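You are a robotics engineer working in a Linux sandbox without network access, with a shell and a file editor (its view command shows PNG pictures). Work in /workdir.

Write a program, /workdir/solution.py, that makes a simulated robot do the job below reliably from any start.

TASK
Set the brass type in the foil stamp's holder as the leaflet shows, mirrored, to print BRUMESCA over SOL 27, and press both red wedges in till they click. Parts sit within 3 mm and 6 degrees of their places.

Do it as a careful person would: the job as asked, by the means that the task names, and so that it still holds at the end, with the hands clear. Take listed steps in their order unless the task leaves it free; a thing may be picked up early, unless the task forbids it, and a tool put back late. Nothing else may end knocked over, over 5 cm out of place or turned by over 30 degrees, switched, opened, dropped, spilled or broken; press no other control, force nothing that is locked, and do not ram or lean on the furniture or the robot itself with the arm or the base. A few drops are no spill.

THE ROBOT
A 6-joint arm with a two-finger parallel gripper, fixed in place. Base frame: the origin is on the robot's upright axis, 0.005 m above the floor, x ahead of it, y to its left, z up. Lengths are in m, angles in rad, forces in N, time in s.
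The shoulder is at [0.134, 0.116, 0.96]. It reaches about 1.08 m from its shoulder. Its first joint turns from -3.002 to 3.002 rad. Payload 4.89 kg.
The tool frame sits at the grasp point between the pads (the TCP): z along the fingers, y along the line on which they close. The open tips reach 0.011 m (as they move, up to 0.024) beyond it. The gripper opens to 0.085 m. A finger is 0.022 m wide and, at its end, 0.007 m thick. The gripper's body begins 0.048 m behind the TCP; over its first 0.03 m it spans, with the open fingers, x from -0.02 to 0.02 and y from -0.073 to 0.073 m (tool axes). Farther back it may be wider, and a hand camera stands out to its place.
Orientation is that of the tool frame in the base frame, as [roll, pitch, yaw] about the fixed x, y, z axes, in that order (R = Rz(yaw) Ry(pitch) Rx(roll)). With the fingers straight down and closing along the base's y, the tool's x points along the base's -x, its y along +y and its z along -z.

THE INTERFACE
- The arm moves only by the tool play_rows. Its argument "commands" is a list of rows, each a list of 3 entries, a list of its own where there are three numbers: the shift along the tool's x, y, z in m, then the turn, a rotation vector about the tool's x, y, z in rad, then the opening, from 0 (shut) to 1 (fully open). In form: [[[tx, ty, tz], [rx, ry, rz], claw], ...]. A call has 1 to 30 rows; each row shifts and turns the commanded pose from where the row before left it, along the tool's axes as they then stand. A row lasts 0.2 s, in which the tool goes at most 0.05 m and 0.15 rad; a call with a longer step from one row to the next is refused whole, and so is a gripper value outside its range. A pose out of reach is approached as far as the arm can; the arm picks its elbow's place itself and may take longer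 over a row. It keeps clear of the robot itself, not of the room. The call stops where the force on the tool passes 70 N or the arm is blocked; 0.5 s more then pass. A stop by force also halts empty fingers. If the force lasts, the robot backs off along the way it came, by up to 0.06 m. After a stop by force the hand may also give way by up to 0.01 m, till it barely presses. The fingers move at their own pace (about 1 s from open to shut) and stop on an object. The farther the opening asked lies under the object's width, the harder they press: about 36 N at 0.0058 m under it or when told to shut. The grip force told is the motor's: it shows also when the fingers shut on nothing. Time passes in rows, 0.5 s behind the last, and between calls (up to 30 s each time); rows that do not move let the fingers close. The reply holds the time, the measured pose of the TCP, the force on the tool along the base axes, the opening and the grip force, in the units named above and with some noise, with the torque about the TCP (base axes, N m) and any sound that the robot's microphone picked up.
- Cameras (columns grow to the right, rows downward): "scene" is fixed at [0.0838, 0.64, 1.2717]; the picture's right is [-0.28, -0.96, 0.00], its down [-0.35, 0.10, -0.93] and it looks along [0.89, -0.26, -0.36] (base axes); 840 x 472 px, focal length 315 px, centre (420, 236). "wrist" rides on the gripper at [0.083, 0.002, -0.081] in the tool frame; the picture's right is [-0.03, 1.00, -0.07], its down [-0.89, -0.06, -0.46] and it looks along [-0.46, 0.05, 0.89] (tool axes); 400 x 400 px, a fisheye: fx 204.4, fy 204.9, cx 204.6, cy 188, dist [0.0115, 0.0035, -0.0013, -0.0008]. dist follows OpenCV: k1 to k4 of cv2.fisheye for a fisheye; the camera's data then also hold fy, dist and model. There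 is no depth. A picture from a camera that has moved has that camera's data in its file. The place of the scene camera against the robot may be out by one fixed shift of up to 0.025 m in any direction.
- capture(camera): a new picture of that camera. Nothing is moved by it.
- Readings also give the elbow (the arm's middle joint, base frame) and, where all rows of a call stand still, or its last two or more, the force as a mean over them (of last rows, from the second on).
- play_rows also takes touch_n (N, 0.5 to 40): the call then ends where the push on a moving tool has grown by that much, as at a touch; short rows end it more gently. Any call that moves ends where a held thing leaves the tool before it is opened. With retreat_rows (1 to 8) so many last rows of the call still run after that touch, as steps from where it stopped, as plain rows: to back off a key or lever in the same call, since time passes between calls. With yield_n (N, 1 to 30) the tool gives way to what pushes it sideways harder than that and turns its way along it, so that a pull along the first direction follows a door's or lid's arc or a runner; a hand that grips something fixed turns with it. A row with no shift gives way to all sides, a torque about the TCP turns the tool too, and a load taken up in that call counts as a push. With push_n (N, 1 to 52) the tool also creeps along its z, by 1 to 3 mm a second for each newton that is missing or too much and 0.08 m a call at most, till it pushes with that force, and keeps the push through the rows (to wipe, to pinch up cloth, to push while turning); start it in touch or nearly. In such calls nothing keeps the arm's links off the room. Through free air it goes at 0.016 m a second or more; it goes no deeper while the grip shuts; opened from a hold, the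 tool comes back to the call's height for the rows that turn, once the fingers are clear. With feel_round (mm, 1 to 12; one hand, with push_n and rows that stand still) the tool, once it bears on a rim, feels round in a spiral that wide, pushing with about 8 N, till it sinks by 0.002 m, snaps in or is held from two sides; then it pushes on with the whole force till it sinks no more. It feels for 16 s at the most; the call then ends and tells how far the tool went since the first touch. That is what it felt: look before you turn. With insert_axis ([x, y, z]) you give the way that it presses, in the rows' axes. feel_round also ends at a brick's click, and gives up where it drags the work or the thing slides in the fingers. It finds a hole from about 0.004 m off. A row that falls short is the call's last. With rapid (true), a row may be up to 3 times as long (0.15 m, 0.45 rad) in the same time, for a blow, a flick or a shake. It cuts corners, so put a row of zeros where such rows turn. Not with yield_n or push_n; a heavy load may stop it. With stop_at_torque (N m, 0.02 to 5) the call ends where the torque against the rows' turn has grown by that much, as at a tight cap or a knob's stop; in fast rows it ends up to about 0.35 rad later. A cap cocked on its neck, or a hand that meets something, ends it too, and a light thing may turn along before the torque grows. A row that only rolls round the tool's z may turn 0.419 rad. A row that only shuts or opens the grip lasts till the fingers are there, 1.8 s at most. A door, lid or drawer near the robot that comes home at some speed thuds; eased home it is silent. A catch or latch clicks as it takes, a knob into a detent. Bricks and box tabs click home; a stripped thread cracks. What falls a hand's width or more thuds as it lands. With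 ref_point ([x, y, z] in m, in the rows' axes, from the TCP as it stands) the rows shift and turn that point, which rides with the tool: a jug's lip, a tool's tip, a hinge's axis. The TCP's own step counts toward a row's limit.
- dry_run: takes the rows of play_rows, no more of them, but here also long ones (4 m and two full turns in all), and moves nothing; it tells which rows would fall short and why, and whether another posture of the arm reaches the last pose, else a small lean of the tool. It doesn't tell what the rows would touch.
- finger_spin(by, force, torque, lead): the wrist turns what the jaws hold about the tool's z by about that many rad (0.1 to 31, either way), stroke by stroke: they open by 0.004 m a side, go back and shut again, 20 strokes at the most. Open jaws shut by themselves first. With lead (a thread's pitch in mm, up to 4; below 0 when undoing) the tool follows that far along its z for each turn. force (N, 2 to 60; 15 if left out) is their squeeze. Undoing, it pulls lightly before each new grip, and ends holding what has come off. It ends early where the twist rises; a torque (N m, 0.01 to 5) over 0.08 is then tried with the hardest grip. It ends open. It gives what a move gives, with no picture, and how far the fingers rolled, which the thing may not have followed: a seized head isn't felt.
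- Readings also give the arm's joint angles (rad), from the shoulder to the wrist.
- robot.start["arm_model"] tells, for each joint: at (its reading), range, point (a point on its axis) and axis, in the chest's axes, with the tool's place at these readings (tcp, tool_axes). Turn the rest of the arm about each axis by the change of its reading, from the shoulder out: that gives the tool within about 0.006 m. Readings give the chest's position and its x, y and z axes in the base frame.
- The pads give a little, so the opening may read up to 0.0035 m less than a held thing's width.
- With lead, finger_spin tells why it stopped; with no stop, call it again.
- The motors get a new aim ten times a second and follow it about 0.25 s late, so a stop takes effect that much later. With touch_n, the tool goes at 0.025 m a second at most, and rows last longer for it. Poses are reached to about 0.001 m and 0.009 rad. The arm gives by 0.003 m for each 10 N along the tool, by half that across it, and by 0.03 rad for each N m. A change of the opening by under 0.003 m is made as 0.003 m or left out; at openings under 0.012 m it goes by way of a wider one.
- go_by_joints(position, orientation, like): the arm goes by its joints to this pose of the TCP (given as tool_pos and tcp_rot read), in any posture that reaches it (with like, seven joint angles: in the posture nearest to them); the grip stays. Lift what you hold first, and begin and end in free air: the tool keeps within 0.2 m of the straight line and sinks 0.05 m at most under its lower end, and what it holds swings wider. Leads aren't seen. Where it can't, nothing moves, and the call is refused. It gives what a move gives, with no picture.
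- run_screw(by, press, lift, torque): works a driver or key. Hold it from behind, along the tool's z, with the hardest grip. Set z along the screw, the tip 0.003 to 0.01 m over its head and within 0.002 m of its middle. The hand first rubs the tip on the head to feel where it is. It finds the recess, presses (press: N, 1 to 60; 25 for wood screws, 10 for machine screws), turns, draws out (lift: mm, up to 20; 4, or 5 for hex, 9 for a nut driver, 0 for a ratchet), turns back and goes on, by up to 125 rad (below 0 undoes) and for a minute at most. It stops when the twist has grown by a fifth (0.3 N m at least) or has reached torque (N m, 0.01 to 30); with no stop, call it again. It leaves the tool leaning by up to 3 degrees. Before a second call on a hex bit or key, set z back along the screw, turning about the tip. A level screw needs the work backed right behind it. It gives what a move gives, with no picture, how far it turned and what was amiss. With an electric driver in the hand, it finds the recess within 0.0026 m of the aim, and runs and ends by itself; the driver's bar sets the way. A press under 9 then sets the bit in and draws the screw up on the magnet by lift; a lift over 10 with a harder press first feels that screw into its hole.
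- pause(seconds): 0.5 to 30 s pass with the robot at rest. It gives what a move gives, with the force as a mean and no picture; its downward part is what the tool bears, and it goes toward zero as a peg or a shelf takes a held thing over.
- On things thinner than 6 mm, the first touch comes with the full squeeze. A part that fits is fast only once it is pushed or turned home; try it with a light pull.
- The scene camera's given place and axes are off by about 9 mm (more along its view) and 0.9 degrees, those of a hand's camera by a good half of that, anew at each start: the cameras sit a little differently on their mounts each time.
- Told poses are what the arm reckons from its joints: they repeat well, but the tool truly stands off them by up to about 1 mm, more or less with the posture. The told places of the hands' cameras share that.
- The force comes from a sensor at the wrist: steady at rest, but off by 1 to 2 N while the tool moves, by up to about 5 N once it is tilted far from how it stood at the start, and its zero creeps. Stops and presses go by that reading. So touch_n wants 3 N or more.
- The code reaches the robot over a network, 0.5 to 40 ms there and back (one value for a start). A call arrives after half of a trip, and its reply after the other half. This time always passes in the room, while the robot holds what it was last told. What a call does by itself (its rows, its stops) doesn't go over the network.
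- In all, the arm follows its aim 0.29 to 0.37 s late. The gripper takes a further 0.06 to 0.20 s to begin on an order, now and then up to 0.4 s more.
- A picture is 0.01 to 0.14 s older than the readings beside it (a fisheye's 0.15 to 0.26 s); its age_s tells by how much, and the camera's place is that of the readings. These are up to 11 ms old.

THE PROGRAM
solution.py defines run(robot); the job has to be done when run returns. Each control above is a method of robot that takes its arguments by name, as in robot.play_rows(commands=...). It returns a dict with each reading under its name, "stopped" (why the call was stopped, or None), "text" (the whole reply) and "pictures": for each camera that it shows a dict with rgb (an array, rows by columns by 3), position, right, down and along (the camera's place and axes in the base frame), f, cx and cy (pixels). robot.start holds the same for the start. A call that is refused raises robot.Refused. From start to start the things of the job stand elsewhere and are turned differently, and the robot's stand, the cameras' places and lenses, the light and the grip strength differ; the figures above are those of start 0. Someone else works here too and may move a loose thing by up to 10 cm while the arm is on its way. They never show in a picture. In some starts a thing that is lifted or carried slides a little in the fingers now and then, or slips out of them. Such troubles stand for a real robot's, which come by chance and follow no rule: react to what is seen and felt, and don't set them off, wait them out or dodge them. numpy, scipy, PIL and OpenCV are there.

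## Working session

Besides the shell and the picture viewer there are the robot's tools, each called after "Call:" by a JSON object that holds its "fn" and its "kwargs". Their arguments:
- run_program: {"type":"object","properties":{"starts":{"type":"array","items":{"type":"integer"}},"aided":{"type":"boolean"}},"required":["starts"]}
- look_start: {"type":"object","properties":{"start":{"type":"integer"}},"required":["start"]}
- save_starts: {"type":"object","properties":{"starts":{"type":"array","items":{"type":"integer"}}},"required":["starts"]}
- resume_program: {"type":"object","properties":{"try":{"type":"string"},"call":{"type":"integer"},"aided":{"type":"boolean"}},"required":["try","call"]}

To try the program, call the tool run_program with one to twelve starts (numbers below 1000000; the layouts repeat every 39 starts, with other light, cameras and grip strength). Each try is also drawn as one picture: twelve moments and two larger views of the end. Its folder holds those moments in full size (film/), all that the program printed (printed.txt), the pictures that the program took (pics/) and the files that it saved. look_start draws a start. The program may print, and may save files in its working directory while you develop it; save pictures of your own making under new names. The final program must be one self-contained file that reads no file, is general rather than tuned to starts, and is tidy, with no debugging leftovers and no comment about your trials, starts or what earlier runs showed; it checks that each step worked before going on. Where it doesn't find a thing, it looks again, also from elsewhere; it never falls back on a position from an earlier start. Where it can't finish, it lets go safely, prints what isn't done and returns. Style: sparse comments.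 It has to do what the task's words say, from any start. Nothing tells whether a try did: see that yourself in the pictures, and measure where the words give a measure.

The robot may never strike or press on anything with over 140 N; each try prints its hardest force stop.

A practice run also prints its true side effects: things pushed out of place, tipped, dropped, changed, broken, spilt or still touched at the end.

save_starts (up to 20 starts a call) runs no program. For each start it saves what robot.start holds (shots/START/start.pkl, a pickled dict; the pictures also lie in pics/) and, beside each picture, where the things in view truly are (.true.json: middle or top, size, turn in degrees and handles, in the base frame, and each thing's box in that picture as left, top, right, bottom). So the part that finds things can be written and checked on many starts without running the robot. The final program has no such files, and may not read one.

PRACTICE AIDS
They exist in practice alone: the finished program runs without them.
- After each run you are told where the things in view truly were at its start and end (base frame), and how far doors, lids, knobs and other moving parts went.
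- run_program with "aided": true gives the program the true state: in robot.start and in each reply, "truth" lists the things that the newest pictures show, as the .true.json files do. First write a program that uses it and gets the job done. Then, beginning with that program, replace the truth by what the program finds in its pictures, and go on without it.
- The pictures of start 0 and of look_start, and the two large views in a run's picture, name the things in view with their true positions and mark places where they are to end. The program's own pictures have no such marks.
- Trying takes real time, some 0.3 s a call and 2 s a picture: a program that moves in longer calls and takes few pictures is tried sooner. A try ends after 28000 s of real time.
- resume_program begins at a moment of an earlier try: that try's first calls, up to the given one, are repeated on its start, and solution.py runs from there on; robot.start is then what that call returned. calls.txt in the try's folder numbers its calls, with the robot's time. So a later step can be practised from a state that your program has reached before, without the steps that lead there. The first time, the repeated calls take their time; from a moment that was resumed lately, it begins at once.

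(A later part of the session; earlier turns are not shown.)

```bash
cd /workdir && cat dev/p9_job.py
```

```text
LINES = ([*"BRUMESCA", WEDGE], [*"SOL", BLANK, *"27", WEDGE])
PITCH = 0.0162
SLOTS = [(sort, np.array([((len(line) - 1) / 2 - i) * PITCH, y, PLATE[2] + rest_height(sort, np.eye(3))]))
         for line, (y, _) in zip(LINES, CHANNELS) for i, sort in enumerate(line)]
LOOKING = 0.04


class Searcher:
    """Moves the camera over the bench and works out what lies there."""

    def __init__(self, rig):
        self.rig, self.arm = rig, rig.arm
        self.bench = Bench(rig.arm, rig.holder, rig.leaflet)
        self.held = self.hold = self.held_width = None

    def travel(self, p, R, rest=0):
        poses = self.bench.route((p, R), self.held)
        if self.arm.play(poses + poses[-1:] * rest):
            raise Trouble("the arm was stopped on its way")

    def follow_held(self):
        self.held.p, self.held.R = self.arm.p + self.arm.R @ self.hold[0], self.arm.R @ self.hold[1]

    def look(self, p, R):
        self.travel(p, R, rest=2)
        view = self.rig.picture()
        if self.held:
            self.follow_held()
        self.bench.update(view, self.held)
        return view

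    def look_at(self, target, offset):
        camera, bench = self.rig.camera, self.bench
        self.arm.opening = LOOKING
        clear = camera.clear_of_hand(LOOKING, 0.003)
        around = grid(target, np.eye(3), 3, 3, 0.022).reshape(-1, 3)
        for eye, R in bench.vantage(target, offset):
            p = eye - R @ camera.place
            p[2] = max(p[2], bench.level + 0.068)
            in_view = map_coordinates(clear, camera.pixels((around - p) @ R).T[::-1], order=0).all()
            if in_view and bench.gap(p, R, LOOKING) > 0.008:
                return self.look(p, R)
        return None

    def look_down(self, target, attempt=0):
        return self.look_at(target, turn(2, 2.4 * attempt) @ [0.03 * (attempt > 0), 0, 0.13])

    def survey(self, y, height):
        """Looks along the bench's front, and into the corners on both sides of the leaflet."""
        bench = self.bench
        middle = bench.local(bench.leaflet[:3])[0] / 2
        for place in ((middle + 0.31, y + 0.2), (0.29, y), (0.1, y), (-0.1, y), (-0.3, y), (middle - 0.32, y + 0.2)):
            self.look_at(bench.point(*place, 0.012), bench.axes @ [0, -0.05, height])

    def likeness(self, part, sort):
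        """How promising a patch looks as a part of this sort."""
        if part.sort:
            score = float(part.sort == sort or (part.sort == SLUG and (sort != BLANK or part.askew)))
        elif sort == WEDGE:
            score = 0.8
        else:
            if part.readings is None:
                part.readings = read_face(part.view, part.p + FIELD * UP, shifts=10)
            best = part.readings[0][0]
            score = max([2 * r[0] - best for r in part.readings if r[3] == sort] + [min(1.15 - best, 0.55)])
        return score - 0.1 * norm(self.bench.local(part.p)) - 0.08 * part.failures

    def inspect(self, part):
        """Looks at a part from close by to find its sort and pose."""
        bench = self.bench
        part.sort, part.askew = None, False
        top = self.look_down(part.p, part.failures)
        if top is not None and part in bench.loose:
            if bench.beside_holder(part.p) > 0.005:
                self.read_type(part, top) or self.read_shape(part, top)
            if part.sort is None and bench.beside_holder(part.p) < (0.016 if part.failures else 0.008):
                self.read_askew(part, top)
        if part.sort:
            bench.forget(part, 0.014)
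            bench.loose.append(part)
        else:
            part.failures += 1

    def read_type(self, part, top):
        if part.colour == "brass":
            face = np.array([*part.p[:2], self.bench.level + rest_height(SLUG, np.eye(3)) + FIELD])
            score, middle, R, sort = read_face(top, face, shifts=10)[0]
            if score > 0.78:
                part.sort, part.p, part.R = sort, middle - FIELD * UP, R
        return part.sort

    def side_views(self, p, yaw):
        """Slanting views from both ends of a heading, the robot's end first."""
        side = turn(2, yaw)[:, 0]
        side = side * np.sign(side @ (self.arm.shoulder - p))
        for offset in (0.12 * side, -0.12 * side, turn(2, 0.6) @ side * 0.1):
            view = self.look_at(p, offset + 0.13 * UP)
            if view is not None:
                yield view

    def read_shape(self, part, top):
        sorts = [WEDGE] if part.colour == "red" else [BLANK, SLUG]
        p, yaw = square_up(top, sorts[0], np.array([*part.p[:2], self.bench.level + 0.009]))
        poses = resting_poses(sorts, p, yaw, self.bench.level)
        fits = [[fit_solid(top, *pose) for pose in poses]]
        for quarter in (0, np.pi / 2):
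            tries = []
            for view in self.side_views(p, yaw + quarter):
                tries.append([fit_solid(view, *pose) for pose in poses])
                if min(fit[0] for fit in tries[-1]) < 0.5:
                    break
            fits += sorted(tries, key=lambda row: min(fit[0] for fit in row))[:1]
        misfits = np.array([[fit[0] for fit in row] for row in fits])
        best = np.argmin((misfits / np.maximum(misfits.min(axis=1, keepdims=True), 0.3) ** 2).sum(axis=0))
        good = [row[best] for row in fits if row[best][0] < 0.6]
        if len(good) >= 2 and all(norm(fit[1] - good[0][1]) < 0.005 for fit in good):
            part.sort, (_, part.p, part.R) = poses[best][0], good[0]
            if part.sort == SLUG:
                self.find_face(part)
        return part.sort

    def find_face(self, part):
        """Settles at which end a toppled slug has its letter."""
        scores = {1: 0.0, -1: 0.1}
        if abs(part.R[2, 2]) < 0.5:
            scores = {1: 0.55, -1: 0.55}
            for view in self.side_views(part.p, heading(part.R[:, 2])):
                end = int(np.sign((view.eye - part.p) @ part.R[:, 2]))
                scores[end] = read_face(view, part.p + end * 0.0113 * part.R[:, 2], end * part.R[:, 2], 6)[0][0]
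                if scores[end] > 0.75:
                    break
        if scores[-1] > scores[1]:
            part.p, part.R = part.p - 0.0015 * part.R[:, 2], part.R @ turn(0, np.pi)

    def read_askew(self, part, top):
        """The rough place of a part that lies on or against the holder: where all views leave room for one."""
        bench = self.bench
        groups = [[top]] + [list(islice(self.side_views(part.p, bench.holder[3] + yaw), 2)) for yaw in (0, np.pi / 2)]
        radius, p = bench.carve(groups, part)
        if radius < 0.004:
            bench.forget(part)
        else:
            part.sort, shape = (WEDGE, WEDGE) if part.colour == "red" else (SLUG, BLANK)
            part.p, part.R, part.askew = p, turn(2, square_up(top, shape, p)[1]), True

    def find(self, sort):
        """The next part to handle for a sort: one of that sort, or a toppled slug that may be."""
        for looks, least, sweep in ((3, 0.45, None), (8, 0.3, (0.04, 0.19)), (12, 0.2, (-0.06, 0.18)), (25, -1, (-0.12, 0.22))):
            if sweep:
                self.survey(*sweep)
            tried = []
            for _ in range(looks):
                parts = [part for part in self.bench.loose if part.colour == colour_of(sort) and part not in tried]
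                part = max(parts, key=lambda part: self.likeness(part, sort), default=None)
                if part is None or self.likeness(part, sort) < least:
                    break
                tried.append(part)
                self.inspect(part)
                if part.sort == sort or (part.sort == SLUG and (sort != BLANK or part.askew)):
                    return part
        raise Missing("it is not to be seen")


class Setter(Searcher):
    """Fills the slots in their order and locks each line."""

    def __init__(self, rig):
        super().__init__(rig)
        self.locked = self.clicks_before = 0

    def track(self, view, part, turning=True):
        """Where a part is now, given about where it should be; None if it is not there."""
        if part.sort in STROKES:
            score, middle, _ = fit_face(view, part.sort, part.p + FIELD * part.R[:, 2], part.R)
            if score > 0.7:
                return middle - FIELD * part.R[:, 2]
        else:
            misfit, p, _ = fit_solid(view, part.sort, part.p, part.R, turning)
            if misfit < 0.7:
                return p
        errors, seen = outline_errors(view, part.sort, part.p, part.R)
        return part.p if np.sum(seen & (abs(errors) < 2.5)) >= 0.35 * seen.sum() else None

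    def rise(self):
        return self.arm.go(above(self.bench, self.arm.aim_p), step=0.015)

    def take(self, part, grasp):
        arm = self.arm
        arm.opening = grasp.opening
        view = self.look(above(self.bench, grasp.p), grasp.R)
        p = part.p if part.askew else self.track(view, part)
        if p is None or norm(p - part.p) > 0.004:
            raise Trouble("it is no longer where it was seen")
        goal = grasp.p + 0.5 * (p - part.p)
        resting = arm.force
        for _ in range(3):
            met = arm.reach(goal, grasp.R, step=0.003, touch_n=6)
            if not met or norm(arm.force - resting) > 3:
                break
        if met:
            if arm.p[2] > goal[2] + 0.004:
                raise Trouble("the fingers met something on the way down")
            arm.shift(0.001 * UP)
        middle, axes = hold_of(part, grasp)
        self.hold = middle + (goal - arm.p) @ grasp.R * [1, 0, 1], axes
        arm.grip(0.0 if grasp.rough else grasp.width - 0.007, rest=1)
        if arm.width < 0.008 or not (grasp.rough or -0.004 < arm.width - grasp.width < 0.003):
            arm.grip(grasp.opening)
            raise Trouble("the fingers did not close on it squarely")
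        self.held, self.held_width = part, arm.width
        if self.rise() or not self.holding():
            raise Trouble("it did not lift")

    def holding(self):
        return self.held is not None and self.arm.width > max(self.held_width - 0.0055, 0.006)

    def release(self, slack):
        self.follow_held()
        self.arm.grip(self.arm.width + slack, rest=1)
        self.held = None
        self.rise()

    def lay_aside(self, R=None):
        """Stands the held part on a free spot, with the tool tilted like R."""
        arm, bench, part = self.arm, self.bench, self.held
        opening = arm.width + SLACK
        for _ in range(3):
            goal = landing(bench, part, self.hold, levelled(arm.aim_R) if R is None else R, opening, bench.free_spots(part))
            if goal is None:
                break
            p, R = goal
            self.look(above(bench, p), R)
            if bench.gap(p, R, opening, part) > 0:
                if not arm.reach(p + 0.01 * UP, R, step=0.004, touch_n=6):
                    arm.shift(-0.022 * UP, step=0.0015, touch_n=4)
                self.release(SLACK)
                part.p[2] = bench.level + 0.011
                return
        raise Trouble("there is no room to put it down")

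    def holder_in(self, view):
        pose, agreement = fit_holder(view, self.bench.holder, firm=(300, 300, 3e4, 100))
        return pose if agreement > 0.4 and norm(pose[:2] - self.bench.holder[:2]) < 0.004 else self.bench.holder

    def insert(self, place):
        """Lowers the held part into the channel a little short of its place and slides it up to the line."""
        arm, bench, part = self.arm, self.bench, self.held
        along, across = bench.axes.T[:2]
        R = bench.axes @ self.hold[1].T
        run_in = 0.0006 if part.sort == WEDGE else 0.004
        view = self.look(above(bench, bench.point(*place) - run_in * along - R @ self.hold[0]), R)
        p = self.track(view, part, turning=False)
        if p is None or abs((p - part.p) @ along) > 0.0028 or not self.holding():
            raise Trouble("it has slid in the fingers")
        seat = from_frame(self.holder_in(view), place) - R @ self.hold[0] - 0.5 * along * ((p - part.p) @ along)
        for back, aside in ((0, 0), (0, 0.0009), (0, -0.0009), (0.0015, 0), (0.0015, 0.0018), (0.0015, -0.0018)):
            entry = seat - (run_in + back) * along + aside * across
            arm.reach(entry + 0.012 * UP, R, step=0.004, touch_n=7)
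            arm.reach(entry - 0.009 * UP, R, step=0.0016, touch_n=7)
            if arm.p[2] - seat[2] < (0.0045 if part.sort == WEDGE else 0.003):
                break
        else:
            raise Trouble("it does not go into the channel")
        if part.sort != WEDGE:
            arm.shift(0.0012 * UP)
            arm.shift(along * ((seat - arm.p) @ along + 0.0007), step=0.0016, touch_n=4)
        self.release(0.008)

    def sits(self, view, index):
        """Whether a view shows the right part, the right way round, in a slot."""
        sort, place = SLOTS[index]
        holder = self.holder_in(view)
        p, axes = from_frame(holder, place), turn(2, holder[3])
        if sort in STROKES:
            score, middle, R, read = read_face(view, p + FIELD * UP, shifts=5)[0]
            good, middle = score > 0.7 and read == sort, middle - FIELD * UP
        elif index < len(self.bench.set) - 1:
            return view.sample(view.depths["brass"], grid(p + 0.009 * UP, axes, 3, 3, 0.003))[0].mean() > 0
        else:
            others = [(part.sort, part.p, part.R) for i, part in enumerate(self.bench.set) if i != index]
            view.free = view.clear & ~self.bench.cover(view, others, 3)
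            score, middle, R = fit_solid(view, sort, p, axes)
            good = score < 0.9
        facing = R[:, 0] @ axes[:, 0]
        return good and norm(middle - p) < 0.0026 and (abs(facing) if sort in REVERSIBLE else facing) > np.cos(0.1)

    def confirm(self, index):
        views = (self.look_down(self.bench.point(*SLOTS[index][1]), attempt) for attempt in range(3))
        return any(view is not None and self.sits(view, index) for view in views)

    def proofread(self):
        """Checks the open line; from its first wrong part on, the parts count as loose again."""
        bench = self.bench
        indices = [i for i in range(self.locked, len(bench.set)) if SLOTS[i][0] != WEDGE]
        view = self.look_down(np.mean([bench.set[i].p for i in indices], axis=0)) if indices else None
        for index in indices:
            if not (view is not None and self.sits(view, index) or self.confirm(index)):
                self.unset(index)
                return False
        return True

    def unset(self, index):
        self.bench.loose += self.bench.set[index:]
        del self.bench.set[index:]

    def press(self):
        """Presses the line's wedge with the shut fingers till it clicks."""
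        arm, bench = self.arm, self.bench
        head = bench.set[-1].p - SET_BACK * bench.axes[:, 0] + (0.012 + tip_reach(0)) * UP
        R = min((pointing(bench.holder[3] + yaw) for yaw in (0, np.pi)), key=lambda R: abs(arm.posture(head, R)[5]))
        arm.opening = 0.0
        self.travel(above(bench, head), R, rest=4)
        arm.reach(head - 0.008 * UP, R, step=0.002, touch_n=4)
        if abs(arm.p[2] - head[2]) < 0.005:
            for force in (15, 28, 40, 52):
                if arm.clicks == self.clicks_before:
                    arm.play([(arm.aim_p, arm.aim_R)] * 8, push_n=force)
        arm.shift(0.04 * UP, step=0.015)
        self.rise()
        if arm.clicks == self.clicks_before:
            self.unset(len(bench.set) - 1)
            raise Trouble("it did not click")
        self.locked = len(bench.set)

    def move(self, part):
        grasp, R = plan_move(self.bench, part)
        self.take(part, grasp)
        self.lay_aside(R)
        part.moves += 1

    def clear_holder(self):
        """Takes one stray part off the holder; False if there is none."""
        bench = self.bench
        strays = [part for part in bench.loose if bench.beside_holder(part.p) < -0.005 and part.failures < 4]
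        for part in sorted(strays, key=lambda part: bench.local(part.p)[0]):
            if part in bench.loose:
                self.inspect(part)
            if part in bench.loose and part.askew:
                part.failures += 1
                self.move(part)
                part.failures = 0
                return True
        return False

    def fill_slot(self):
        """Sets the next part, or brings it a step nearer to being set."""
        bench, index = self.bench, len(self.bench.set)
        sort, place = SLOTS[index]
        part = self.find(sort)
        grasp = setting_grasp(bench, part) if part.failures < 2 else None
        try:
            self.take(part, grasp) if grasp else self.move(part)
        except Trouble:
            part.failures += 1
            raise
        part.failures = 0
        if grasp:
            self.clicks_before = self.arm.clicks
            self.insert(place)
            if self.arm.clicks == self.clicks_before and not self.confirm(index):
                raise Trouble("it does not sit in its place")
            part.p, part.R = bench.point(*place), bench.axes
            bench.set.append(part)
            bench.forget(part, 0.014)

    def recover(self):
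        """Gets the hand up and empty after a setback."""
        arm, bench = self.arm, self.bench
        if self.held and not self.holding():
            self.follow_held()
            lost, self.held = self.held, None
            bench.forget(lost)
            if lost.colour == "red":
                # A wedge that has fallen onto a red mark would pass for the mark.
                bench.loose += [Part("red", mark, lost.view) for mark in bench.marks[self.locked > 0:]
                                if norm((mark - lost.p)[:2]) < 0.08]
            self.rise()
            self.look_at(np.array([*lost.p[:2], bench.level]), 0.2 * UP)
        elif arm.p[2] < bench.level + 0.066:
            self.rise()
        if self.held:
            self.lay_aside()

    def work(self):
        steps, reason, unsettled = Counter(), "it cannot be brought into its place", False
        while self.locked < len(SLOTS):
            index = len(self.bench.set)
            steps[index] += 1
            if steps[index] > 24:
                raise Trouble(reason)
            try:
                if unsettled:
                    self.recover()
                    self.proofread()
                    unsettled = False
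                elif index > self.locked and SLOTS[index - 1][0] == WEDGE:
                    if self.proofread():
                        self.press()
                elif not self.clear_holder():
                    self.fill_slot()
            except (Trouble, self.rig.robot.Refused) as trouble:
                reason, unsettled = str(trouble), True
                print(f"{SLOTS[min(index, len(SLOTS) - 1)][0]}: {reason}")
                steps[index] += 4 * isinstance(trouble, Missing)

    def final_check(self):
        """Reads both locked lines once more."""
        view = self.look_at(self.bench.point(0, 0, 0.02), 0.14 * UP)
        wrong = [sort for index, (sort, _) in enumerate(SLOTS)
                 if sort != WEDGE and not (view is not None and self.sits(view, index) or self.confirm(index))]
        if wrong:
            raise Trouble(f"{', '.join(wrong)} cannot be read in the locked lines")

    def put_down(self):
        """Empties the hand on a free spot or, failing that, on whatever is under it."""
        try:
            self.recover()
        except (Trouble, self.rig.robot.Refused):
            if self.holding():
                self.arm.shift((self.bench.level + 0.02 - self.arm.p[2]) * UP, step=0.002, touch_n=4)
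                self.release(SLACK)


def run(robot):
    rig, setter = Rig(robot), None
    try:
        views = rig.locate()
        setter = Setter(rig)
        for view in views:
            setter.bench.update(view)
        setter.survey(-0.02, 0.21)
        setter.work()
        setter.final_check()
        print("Both lines are set and locked.")
    except (Trouble, robot.Refused) as trouble:
        done, locked = (len(setter.bench.set), setter.locked) if setter else (0, 0)
        print(f"Not done: {trouble}.")
        print("Still to set:", ", ".join(sort for sort, _ in SLOTS[done:]) or "nothing")
        print("Wedges still to press:", sum(sort == WEDGE for sort, _ in SLOTS[locked:]))
        if setter:
            setter.put_down()
    rig.arm.shift(0.08 * UP, rest=1)
```

```bash
cd /workdir && cat dev/p3_holder.py dev/p4_type.py dev/p5_solid.py dev/p6_survey.py
```

```text
# The holder's frame: on the bench under its middle, x away from the wedges, y towards the long channel.
PLATE = (0.0998, 0.0498, 0.012)
EAR = (0.1216, 0.011, 0.0043)
RAIL_TOP, RAIL_INNER, RAIL_OUTER, END_RAIL = 0.021, 0.0115, 0.0155, 0.0054
CHANNELS = ((0.027, 0.0733), (-0.027, 0.057))
MARK, MARK_HALF = 0.0085, 0.006

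# The leaflet's frame: on the bench in the middle of its front edge. The drawings' corners are in mm on its face.
LEAFLET_SIZE, LEAFLET_LEAN = (0.42, 0.195, 0.265), 0.47
DRAWINGS = (((33, 16), (168, 16), (168, 85), (33, 85)), ((-168, 39), (-48, 15), (-36, 72), (-152, 93)))


def from_frame(pose, points):
    return pose[:3] + np.asarray(points) @ turn(2, pose[3]).T


def into_frame(pose, points):
    return (points - pose[:3]) @ turn(2, pose[3])


def holder_edges(eye):
    """Points on the edges seen from eye: place, direction, the lighter side, and kind (plate, rail, red mark)."""
    edges = []

    def add(axis, lighter, at, low, high, z, kind):
        n = max(3, int((high - low) / 0.004))
        e = np.zeros((n, 10))
        e[:, axis], e[:, 1 - axis], e[:, 2] = at, np.linspace(low, high, n), z
        e[:, 4 - axis], e[:, 6 + axis], e[:, 9] = 1, lighter, kind
        edges.append(e)

    for s in (-1, 1):
        def outside(axis, at, z):
            return s * (eye[axis] - at) / (eye[2] - z)

        if outside(0, s * PLATE[0], PLATE[2]) < 0.03:
            add(0, s, s * PLATE[0], -0.045, -0.02, PLATE[2], 0)
            add(0, s, s * PLATE[0], 0.02, 0.045, PLATE[2], 0)
        if -0.6 < outside(1, s * PLATE[1], PLATE[2]) < 0.03:
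            add(1, s, s * PLATE[1], -0.094, 0.094, PLATE[2], 0)
        if outside(0, s * EAR[0], EAR[2]) < 0.03:
            add(0, s, s * EAR[0], -0.008, 0.008, EAR[2], 0)
        for y, half in CHANNELS:
            if s * y < 0 or -0.6 < outside(1, y + s * RAIL_OUTER, RAIL_TOP) < 0.3:
                add(1, -s, y + s * RAIL_OUTER, -half, half, RAIL_TOP, 1)
            if outside(1, y + s * RAIL_INNER, RAIL_TOP) < 0.8:
                add(1, s, y + s * RAIL_INNER, 0.003 - half, half - 0.003, RAIL_TOP, 1)
            add(0, -s, s * (half + END_RAIL), y - 0.012, y + 0.012, RAIL_TOP, 1)
            if outside(0, s * half, RAIL_TOP) < 0.8:
                add(0, s, s * half, y - 0.008, y + 0.008, RAIL_TOP, 1)
            mark = MARK - half
            if abs(eye[1] - y) < 0.7 * eye[2] and (s > 0 or eye[0] > mark):
                add(0, -s, mark + s * MARK_HALF, y - 0.004, y + 0.004, PLATE[2], 2)
    return np.vstack(edges)


def band(image, pitch):
    return blur(image, 1.0) - blur(image, 0.012 / pitch)


def holder_pattern(yaw, pitch, eye):
    n = int(0.132 / pitch) * 2 + 1
    rim = grid(RAIL_TOP * UP, turn(2, -yaw), 3 * n, 3 * n, pitch / 3)
    eye = turn(2, -yaw) @ eye

    def box(y, a, b, z):
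        q = eye + (rim - eye) * (eye[2] - z) / (eye[2] - RAIL_TOP)
        return (abs(q[..., 0]) < a) & (abs(q[..., 1] - y) < b)

    def shrink(image):
        return cv2.resize(image.astype(np.float32), (n, n), interpolation=cv2.INTER_AREA)

    shade = np.where(box(0, *PLATE) | box(0, *PLATE[:2], 0) | box(0, *EAR), 0.4, 1.0)
    for y, half in CHANNELS:
        shade[box(y, half + END_RAIL, RAIL_OUTER, RAIL_TOP) & ~box(y, half, RAIL_INNER, RAIL_TOP)] = 1.05
    area = shrink(box(0, 0.118, 0.064, 0.008))
    pattern = band(shrink(shade), pitch) * area
    return pattern / norm(pattern), area


def match_holder(view, centre, size, yaws, pitch):
    """The best match of the holder's look within a square of the bench: score and pose."""
    n = int(size / pitch)
    points = grid(centre + RAIL_TOP * UP, np.eye(3), n, n, pitch)
    image, seen = view.sample(view.grey, points)
    weight = seen.astype(np.float32)
    fill = blur(image * weight, 5) / (blur(weight, 5) + 1e-4)
    image = band(np.where(seen, image, fill), pitch) * weight
    best = (-1.0, None)
    for yaw in yaws:
        pattern, area = holder_pattern(yaw, pitch, view.eye - centre)
        score = cv2.filter2D(image, -1, pattern) / np.sqrt(cv2.filter2D(image * image + 9, -1, area))
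        _, top, _, (u, v) = cv2.minMaxLoc(score)
        if top > best[0]:
            best = top, np.array([*points[v, u, :2], centre[2], yaw])
    return best


def trace_holder(view, pose, reach):
    R = turn(2, pose[3])
    edges = holder_edges((view.eye - pose[:3]) @ R)
    parts, in_view = [], 0
    for image, e in ((view.grey, edges[edges[:, 9] < 2]), (view.rgb[..., 0] - view.rgb[..., 1], edges[edges[:, 9] == 2])):
        if len(e):
            uv, n, found, seen = find_edges(view, blur(image, 0.7), from_frame(pose, e[:, :3]),
                                            e[:, 3:6] @ R.T, e[:, 6:9] @ R.T, reach, 5)
            parts.append(np.column_stack([e[:, :3], uv, n, e[:, 9]])[found])
            in_view += seen.sum()
    return np.vstack(parts), in_view


def edge_errors(view, pose, trace):
    return np.sum((view.pixels(from_frame(pose, trace[:, :3])) - trace[:, 3:5]) * trace[:, 5:7], axis=1)


def fit_holder(view, pose, reaches=(4, 3, 2), firm=(1, 1, 30, 1)):
    """The holder's pose from one view, and the share of its edges that agree."""
    prior = (pose, np.array(firm, float))
    for reach in reaches:
        trace, in_view = trace_holder(view, pose, reach)
        pose = solve(lambda x: edge_errors(view, x, trace), pose, reach / 4, prior)
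    return pose, np.sum(abs(edge_errors(view, pose, trace)) < 0.8) / max(in_view, 60)


def calibrate(views, poses, height):
    """Fits the camera's mounting error and the holder's pose to several views of the holder."""
    camera = views[0].camera
    x = np.concatenate([camera.error, poses[0], [0, 0]])
    x[8] = height
    mean = np.concatenate([np.zeros(6), x[6:]])
    weight = np.array([200] * 3 + [100] * 3 + [1, 1, 3e4, 1, 1, 1], float)

    def residual(x):
        camera.correct(x[:6])
        spread = np.array([x[10], x[11], 0])
        return np.concatenate([edge_errors(v, x[6:10], t) + spread[t[:, 7].astype(int)] for v, t in zip(views, traces)])

    for reach, scale in ((2, 10), (3, 1), (2, 0.4)):
        traces = [trace_holder(v, pose, reach)[0] for v, pose in zip(views, poses)]
        x = solve(residual, x, scale, (mean, weight))
        misfit = np.median(abs(residual(x)))
        poses = [x[6:10]] * len(views)
    return x[6:10], misfit


def find_leaflet(views, holder):
    """The pose of the leaflet's stand, from the outlines of the two dark drawings on it."""
    quads = np.array(DRAWINGS) / 1000
    sides = np.roll(quads, -1, axis=1) - quads
    outward = sides[..., ::-1] * [1, -1] / norm(sides, axis=2, keepdims=True)
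    face = turn(0, np.pi / 2 - LEAFLET_LEAN)[:, :2]
    pose = np.append(from_frame(holder, [0, 0.14, 0]), holder[3])
    for step, counts in ((0.01, (16, 8, 5)), (0.004, (3, 3, 3)), (0.0015, (3, 3, 3))):
        rims = np.array([[quads + t * sides + s * (0.6 * step + 0.001) * outward for t in (0.1, 0.25, 0.75, 0.9)]
                         for s in (1, -1)]).reshape(-1, 2) @ face.T
        poses = [np.append(from_frame(pose, [i * step, j * step, 0]), pose[3] + 6 * k * step)
                 for i, j, k in product(*(range(-n, n + 1) for n in counts))]
        points = np.array([from_frame(option, rims) for option in poses])
        total = count = 0
        for view in views:
            (light, dark), seen = (np.split(a, 2, axis=1) for a in view.sample(np.log(blur(view.grey, 0.7) + 10), points))
            total += np.sum(np.clip(light - dark, -0.5, 0.5) * np.all(seen, axis=0), axis=1)
            count += np.all(seen, axis=0).sum(axis=1)
        contrast = total / (count + 20)
        pose = poses[contrast.argmax()]
    return pose, contrast.max()
def arc(x, y, rx, ry, start, end):
    return [(x + rx * np.cos(a), y + ry * np.sin(a)) for a in np.radians(np.linspace(start, end, 25))]


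# Strokes in mm as they print; the faces carry them mirrored. P and 4 are the spare sorts.
STROKES = {
    "A": [[(-4.5, -6.7), (0, 6.7), (4.5, -6.7)], [(-3.2, -3), (3.2, -3)]],
    "B": [[(-4.5, -6.7), (-4.5, 6.7)] + arc(0.4, 3.3, 3.3, 3.4, 90, -90) + [(-4.5, -0.1)]
          + arc(0.9, -3.4, 3.5, 3.3, 90, -90) + [(-4.5, -6.7)]],
    "C": [arc(0.3, 0, 4.8, 6.7, 41, 319)],
    "E": [[(4.4, 6.7), (-4.5, 6.7), (-4.5, -6.7), (4.4, -6.7)], [(-4.5, 0), (2.6, 0)]],
    "L": [[(-4.5, 6.7), (-4.5, -6.7), (4.5, -6.7)]],
    "M": [[(-4.9, -6.7), (-4.9, 6.7), (0, -2.1), (4.9, 6.7), (4.9, -6.7)]],
    "O": [arc(0, 0, 4.6, 6.7, 0, 360)],
    "P": [[(-4.5, -6.7), (-4.5, 6.7)] + arc(0.7, 3.1, 3.7, 3.6, 90, -90) + [(-4.5, -0.5)]],
    "R": [[(-4.5, -6.7), (-4.5, 6.7)] + arc(0.8, 3.35, 3.5, 3.35, 90, -90) + [(-4.5, 0)], [(0.4, 0), (4.5, -6.7)]],
    "S": [arc(0, 3.35, 4.3, 3.35, 20, 270) + arc(0, -3.35, 4.3, 3.35, 90, -160)],
    "U": [[(-4.5, 6.7)] + arc(0, -2.3, 4.5, 4.4, 180, 360) + [(4.5, 6.7)]],
    "2": [arc(0, 2.8, 4.3, 3.9, 165, -40) + [(-4.5, -6.7), (4.5, -6.7)]],
    "4": [[(2.8, -6.7), (2.8, 6.7), (-4.5, -3.2), (5.0, -3.2)]],
    "7": [[(-4.5, 6.7), (4.5, 6.7), (-1.4, -6.7)]],
}
FACE_PITCH, FACE_SIZE = 0.0006, 43
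RELIEF, STROKE_WIDTH = 1.7, 2.35


def unit(values):
    values = values - values.mean()
    return values / (norm(values) + 1e-6)


def face_area(yaw):
    q = grid(np.zeros(3), turn(2, -yaw), FACE_SIZE, FACE_SIZE, FACE_PITCH)
    return (abs(q[..., 0]) < 0.008) & (abs(q[..., 1]) < 0.01)


def face_pattern(sort, yaw, slope, softness):
    """A face with its raised letter, seen from the grid's x side at a slope and blurred by softness mm."""
    n, scale = 4 * FACE_SIZE, 0.004 / FACE_PITCH
    image = np.full((n, n), 150, np.uint8)

    def drawn(points, height=0.0):
        xy = (np.array(points) * [-1, 1]) @ turn(2, yaw)[:2, :2].T - [height * slope, 0]
        return np.int32(np.round((xy * scale + (n - 1) / 2) * 16))

    cv2.fillPoly(image, [drawn([(-7.3, -9.2), (7.3, -9.2), (7.3, 9.2), (-7.3, 9.2)])], 0, shift=4)
    for height, shade in ((0, 190), (RELIEF, 255)):
        cv2.polylines(image, [drawn(s, height) for s in STROKES[sort]], False, shade, round(STROKE_WIDTH * scale), shift=4)
    image = cv2.resize(image.astype(np.float32), (FACE_SIZE, FACE_SIZE), interpolation=cv2.INTER_AREA)
    sigma = softness * scale / 4
    return cv2.GaussianBlur(image, (0, 0), sigma * np.hypot(1, slope), sigmaY=sigma)


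@lru_cache(maxsize=None)
def face_bank(slope, softness):
    yaws = np.radians(np.arange(0, 360, 10))
    areas = np.array([face_area(yaw).ravel() for yaw in yaws])
    patterns = np.zeros((len(STROKES),) + areas.shape, np.float32)
    for (i, sort), (j, yaw) in product(enumerate(STROKES), enumerate(yaws)):
        patterns[i, j, areas[j]] = unit(face_pattern(sort, yaw, slope, softness).ravel()[areas[j]])
    return yaws, areas.astype(np.float32), patterns


def sight_on(view, point, normal):
    """Axes on a face with x towards the camera, the slope of the line of sight, and the blur there in mm."""
    d = view.eye - point
    y = np.cross(normal, d) + 1e-9
    axes = np.column_stack([np.cross(y, normal), y, normal * norm(y)]) / norm(y)
    return axes, min(norm(y) / max(d @ normal, 1e-3), 2.0), 3.6 * norm(d)


def fit_face(view, sort, middle, R):
    """Shifts and turns a face in its plane till it matches best: correlation, middle and axes."""
    axes, slope, softness = sight_on(view, middle, R[:, 2])
    yaw = heading(R[:, 0] @ axes)

    def sample(x):
        return view.sample(view.warm, grid(middle + axes[:, :2] @ x[:2], axes @ turn(2, 100 * x[2]),
                                           FACE_SIZE, FACE_SIZE, FACE_PITCH))

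    area = face_area(yaw)
    seen = sample(np.zeros(3))[1] & area
    if seen.sum() < 0.6 * area.sum():
        return 0.0, middle, R
    pattern = unit(face_pattern(sort, yaw, slope, softness)[seen])
    x = solve(lambda x: unit(sample(x)[0][seen]) - pattern, np.zeros(3), 1.0, rounds=4, step=1e-4)
    return float(unit(sample(x)[0][seen]) @ pattern), middle + axes[:, :2] @ x[:2], axes @ turn(2, yaw + 100 * x[2])


def read_face(view, near, normal=UP, shifts=8):
    """The likeliest readings of a face around a point, best first: correlation, middle, axes and sort."""
    axes, slope, softness = sight_on(view, near, normal)
    n, half = FACE_SIZE + 2 * shifts, FACE_SIZE // 2
    points = grid(near, axes, n, n, FACE_PITCH)
    image = view.sample(view.warm, points)[0]
    windows = np.lib.stride_tricks.sliding_window_view(image - image.mean(), (FACE_SIZE, FACE_SIZE))
    windows = windows.reshape(-1, FACE_SIZE ** 2).T
    yaws, areas, patterns = face_bank(min(round(slope / 0.4), 3) * 0.4, 0.5 if softness < 0.7 else 0.9)
    count = areas.sum(axis=1)[:, None]
    spread = np.sqrt(np.maximum(areas @ windows ** 2 - (areas @ windows) ** 2 / count, 0) + 16 * count)
    scores = (patterns.reshape(-1, FACE_SIZE ** 2) @ windows).reshape(len(STROKES), len(yaws), -1) / spread
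    peaks = scores.max(axis=2)
    peaks[(peaks < np.roll(peaks, 1, axis=1)) | (peaks < np.roll(peaks, -1, axis=1))] = 0
    middles, sorts = points[half:-half, half:-half].reshape(-1, 3), list(STROKES)
    readings = [(*fit_face(view, sorts[i], middles[scores[i, j].argmax()], axes @ turn(2, yaws[j])), sorts[i])
                for i, j in zip(*np.unravel_index(np.argsort(-peaks, axis=None)[:4], peaks.shape))]
    return sorted(readings, key=lambda r: -r[0])
# A part's frame: at its middle, x along the line of type, y towards the letter's top, z out of the face or head.
BLANK, WEDGE, SLUG = "blank", "wedge", "slug"
REVERSIBLE = ("S", "O", BLANK, WEDGE)
FIELD = 0.0105


def colour_of(sort):
    return "red" if sort == WEDGE else "brass"


@lru_cache(maxsize=None)
def corners(sort):
    profile = {WEDGE: [(0.008, 0.0105), (0.0065, -0.0045), (0.00475, -0.0105)],
               BLANK: [(0.008, 0.009), (0.008, -0.009)]}.get(sort, [(0.008, FIELD), (0.008, -0.012)])
    return np.array([(side * x, y, z) for x, z in profile for side in (-1, 1) for y in (-0.01, 0.01)])


def rest_height(sort, R):
    return -(corners(sort) @ R[2]).min()


def attitudes(sort):
    if sort == WEDGE:
        return [turn(1, np.pi / 2 - 0.1), np.eye(3), turn(0, np.pi / 2), turn(0, np.pi)]
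    return [np.eye(3), turn(1, np.pi / 2), turn(0, np.pi / 2)]


def outline(view, sort, p, R):
    uv = view.pixels(p + corners(sort) @ R.T)
    middle = uv.mean(axis=0)
    a = uv[cv2.convexHull(uv.astype(np.float32), returnPoints=False).ravel()] - middle
    normals = (np.roll(a, -1, axis=0) - a)[:, ::-1] * [1, -1]
    angles = np.linspace(0, 2 * np.pi, 48, endpoint=False)
    spokes = np.column_stack([np.cos(angles), np.sin(angles)])
    return middle + spokes / (spokes @ normals.T / (np.sum(normals * a, axis=1) + 1e-12)).max(axis=1)[:, None]


def outline_errors(view, sort, p, R):
    """How far inside its colour's patch each point of a part's outline lies, in pixels, and which can be judged."""
    at = outline(view, sort, p, R).T[::-1]
    return map_coordinates(view.depths[colour_of(sort)], at, order=1), map_coordinates(view.free, at, order=0)


def fit_solid(view, sort, p, R, turning=True):
    """Slides and turns a part onto its outline: misfit in pixels, middle and axes."""
    seen = outline_errors(view, sort, p, R)[1]
    if seen.sum() < 14:
        return 2.5, p, R

    def posed(x):
        return p + [x[0], x[1], 0], turn(2, 100 * x[2] * turning) @ R

    def residual(x):
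        return outline_errors(view, sort, *posed(x))[0][seen] - 150 * x[3]

    x = np.zeros(4)
    for scale, rounds in ((3.0, 3), (0.7, 2)):
        x = solve(residual, x, scale, (x * [1, 1, 1, 0], np.full(4, 1000.0)), rounds, 1e-4)
    return (float(np.mean(np.minimum(abs(residual(x)), 2.5))), *posed(x))


def square_up(view, sort, near):
    """A part's middle, and the heading of one of its sides."""
    fits = [fit_solid(view, sort, near, turn(2, yaw) @ attitudes(sort)[0]) for yaw in np.arange(6) * np.pi / 6]
    _, p, R = min(fits, key=lambda fit: fit[0])
    return p, heading(R[:, 1])


def resting_poses(sorts, p, yaw, ground):
    return [(sort, np.array([p[0], p[1], ground + rest_height(sort, R)]), turn(2, yaw + quarter * np.pi / 2) @ R)
            for sort in sorts for R in attitudes(sort) for quarter in range(4 if sort == WEDGE else 2)]
BENCH_GUESS = 0.74


class Rig:
    """The arm with its hand camera, and the holder as they have found it."""

    def __init__(self, robot):
        self.robot, self.arm = robot, Arm(robot)
        self.camera = Camera(robot.start["pictures"]["wrist"], self.arm.p, self.arm.R)
        self.holder = self.leaflet = None

    def picture(self):
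        rgb = self.robot.capture(camera="wrist")["pictures"]["wrist"]["rgb"]
        return View(self.camera, rgb, self.arm.p, self.arm.R, self.arm.width)

    def view_from(self, p, R):
        self.arm.go(p, R, rest=1)
        return self.picture()

    def polar(self, bearing, distance, height):
        return self.arm.shoulder * [1, 1, 0] + turn(2, bearing) @ [distance, 0, height]

    def find_holder(self, swivel):
        ahead = heading(self.arm.p - self.arm.shoulder)
        for bearings in (ahead + np.array([0, 0.5, -0.5]), np.linspace(-0.7, 1.6, 6), np.linspace(1.4, -0.5, 5)):
            guesses = []
            for bearing in np.clip(bearings + swivel, -0.95, 1.75):
                view = self.view_from(self.polar(bearing, 0.62, BENCH_GUESS + 0.28), pointing(bearing + np.pi, -0.3))
                score, pose = match_holder(view, self.polar(bearing, 0.72, BENCH_GUESS), 0.8,
                                           bearing + np.radians(np.arange(-150, 20, 4)), 0.003)
                pose, agreement = fit_holder(view, pose)
                guesses.append((score + agreement, pose))
            for _, pose in sorted(guesses, key=lambda g: -g[0])[:2]:
                bearing = np.clip(heading(pose[:3] - self.arm.shoulder), -0.95, 1.75)
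                view = self.view_from(self.polar(bearing, 0.66, BENCH_GUESS + 0.24), pointing(bearing + np.pi, -0.25))
                score, pose = match_holder(view, np.array([*pose[:2], BENCH_GUESS]), 0.36,
                                           pose[3] + np.radians(np.arange(-8, 9, 2)), 0.002)
                pose, agreement = fit_holder(view, pose)
                if score > 0.5 and agreement > 0.5:
                    return pose
        raise Trouble("the holder is not to be seen")

    def feel_bench(self, pose):
        """The bench's height, from a light touch on the holder's plate."""
        arm = self.arm
        arm.opening = 0.0
        arm.go(from_frame(pose, [0.081, CHANNELS[1][0], 0.065]), pointing(pose[3] - np.pi / 2), rest=4)
        touched = arm.shift(-0.05 * UP, step=0.0015, touch_n=4)
        height = arm.p[2] - tip_reach(0) - PLATE[2]
        arm.shift(0.05 * UP)
        if not touched or abs(height - pose[2]) > 0.015:
            raise Trouble("the holder's plate is not where it was seen")
        return height

    def locate(self):
        """Finds the holder and the leaflet and calibrates the camera on them; returns the views taken."""
        for swivel in (0, 0.3, -0.3):
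            self.camera.correct(np.zeros(6))
            try:
                return self.measure(self.find_holder(swivel / 2), swivel)
            except Trouble as trouble:
                print(trouble)
        raise Trouble("the holder and the leaflet could not be located")

    def measure(self, pose, swivel):
        views, poses = [], []
        for yaw, height in ((0, 0.13), (-1.57, 0.1), (-0.8, 0.08), (1.57, 0.1), (0.8, 0.08), (0, 0.07)):
            R = pointing(pose[3] - np.pi / 2 + np.clip(yaw + swivel, -1.57, 1.57))
            views.append(self.view_from(pose[:3] + height * UP - 0.02 * R[:, 0], R))
            guess = match_holder(views[-1], pose[:3], 0.3, [pose[3]], 0.0015)[1]
            poses.append(fit_holder(views[-1], guess, (6, 4, 3, 2))[0])
            pose = poses[0]
        pose, _ = calibrate(views, poses, np.median([p[2] for p in poses]))
        self.holder, misfit = calibrate(views, [pose] * len(views), self.feel_bench(pose))
        if misfit > 0.6:
            raise Trouble("the views of the holder do not agree")
        self.leaflet, contrast = find_leaflet(views, self.holder)
        if contrast < 0.2:
            raise Trouble("the leaflet is not to be seen")
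        return views
```

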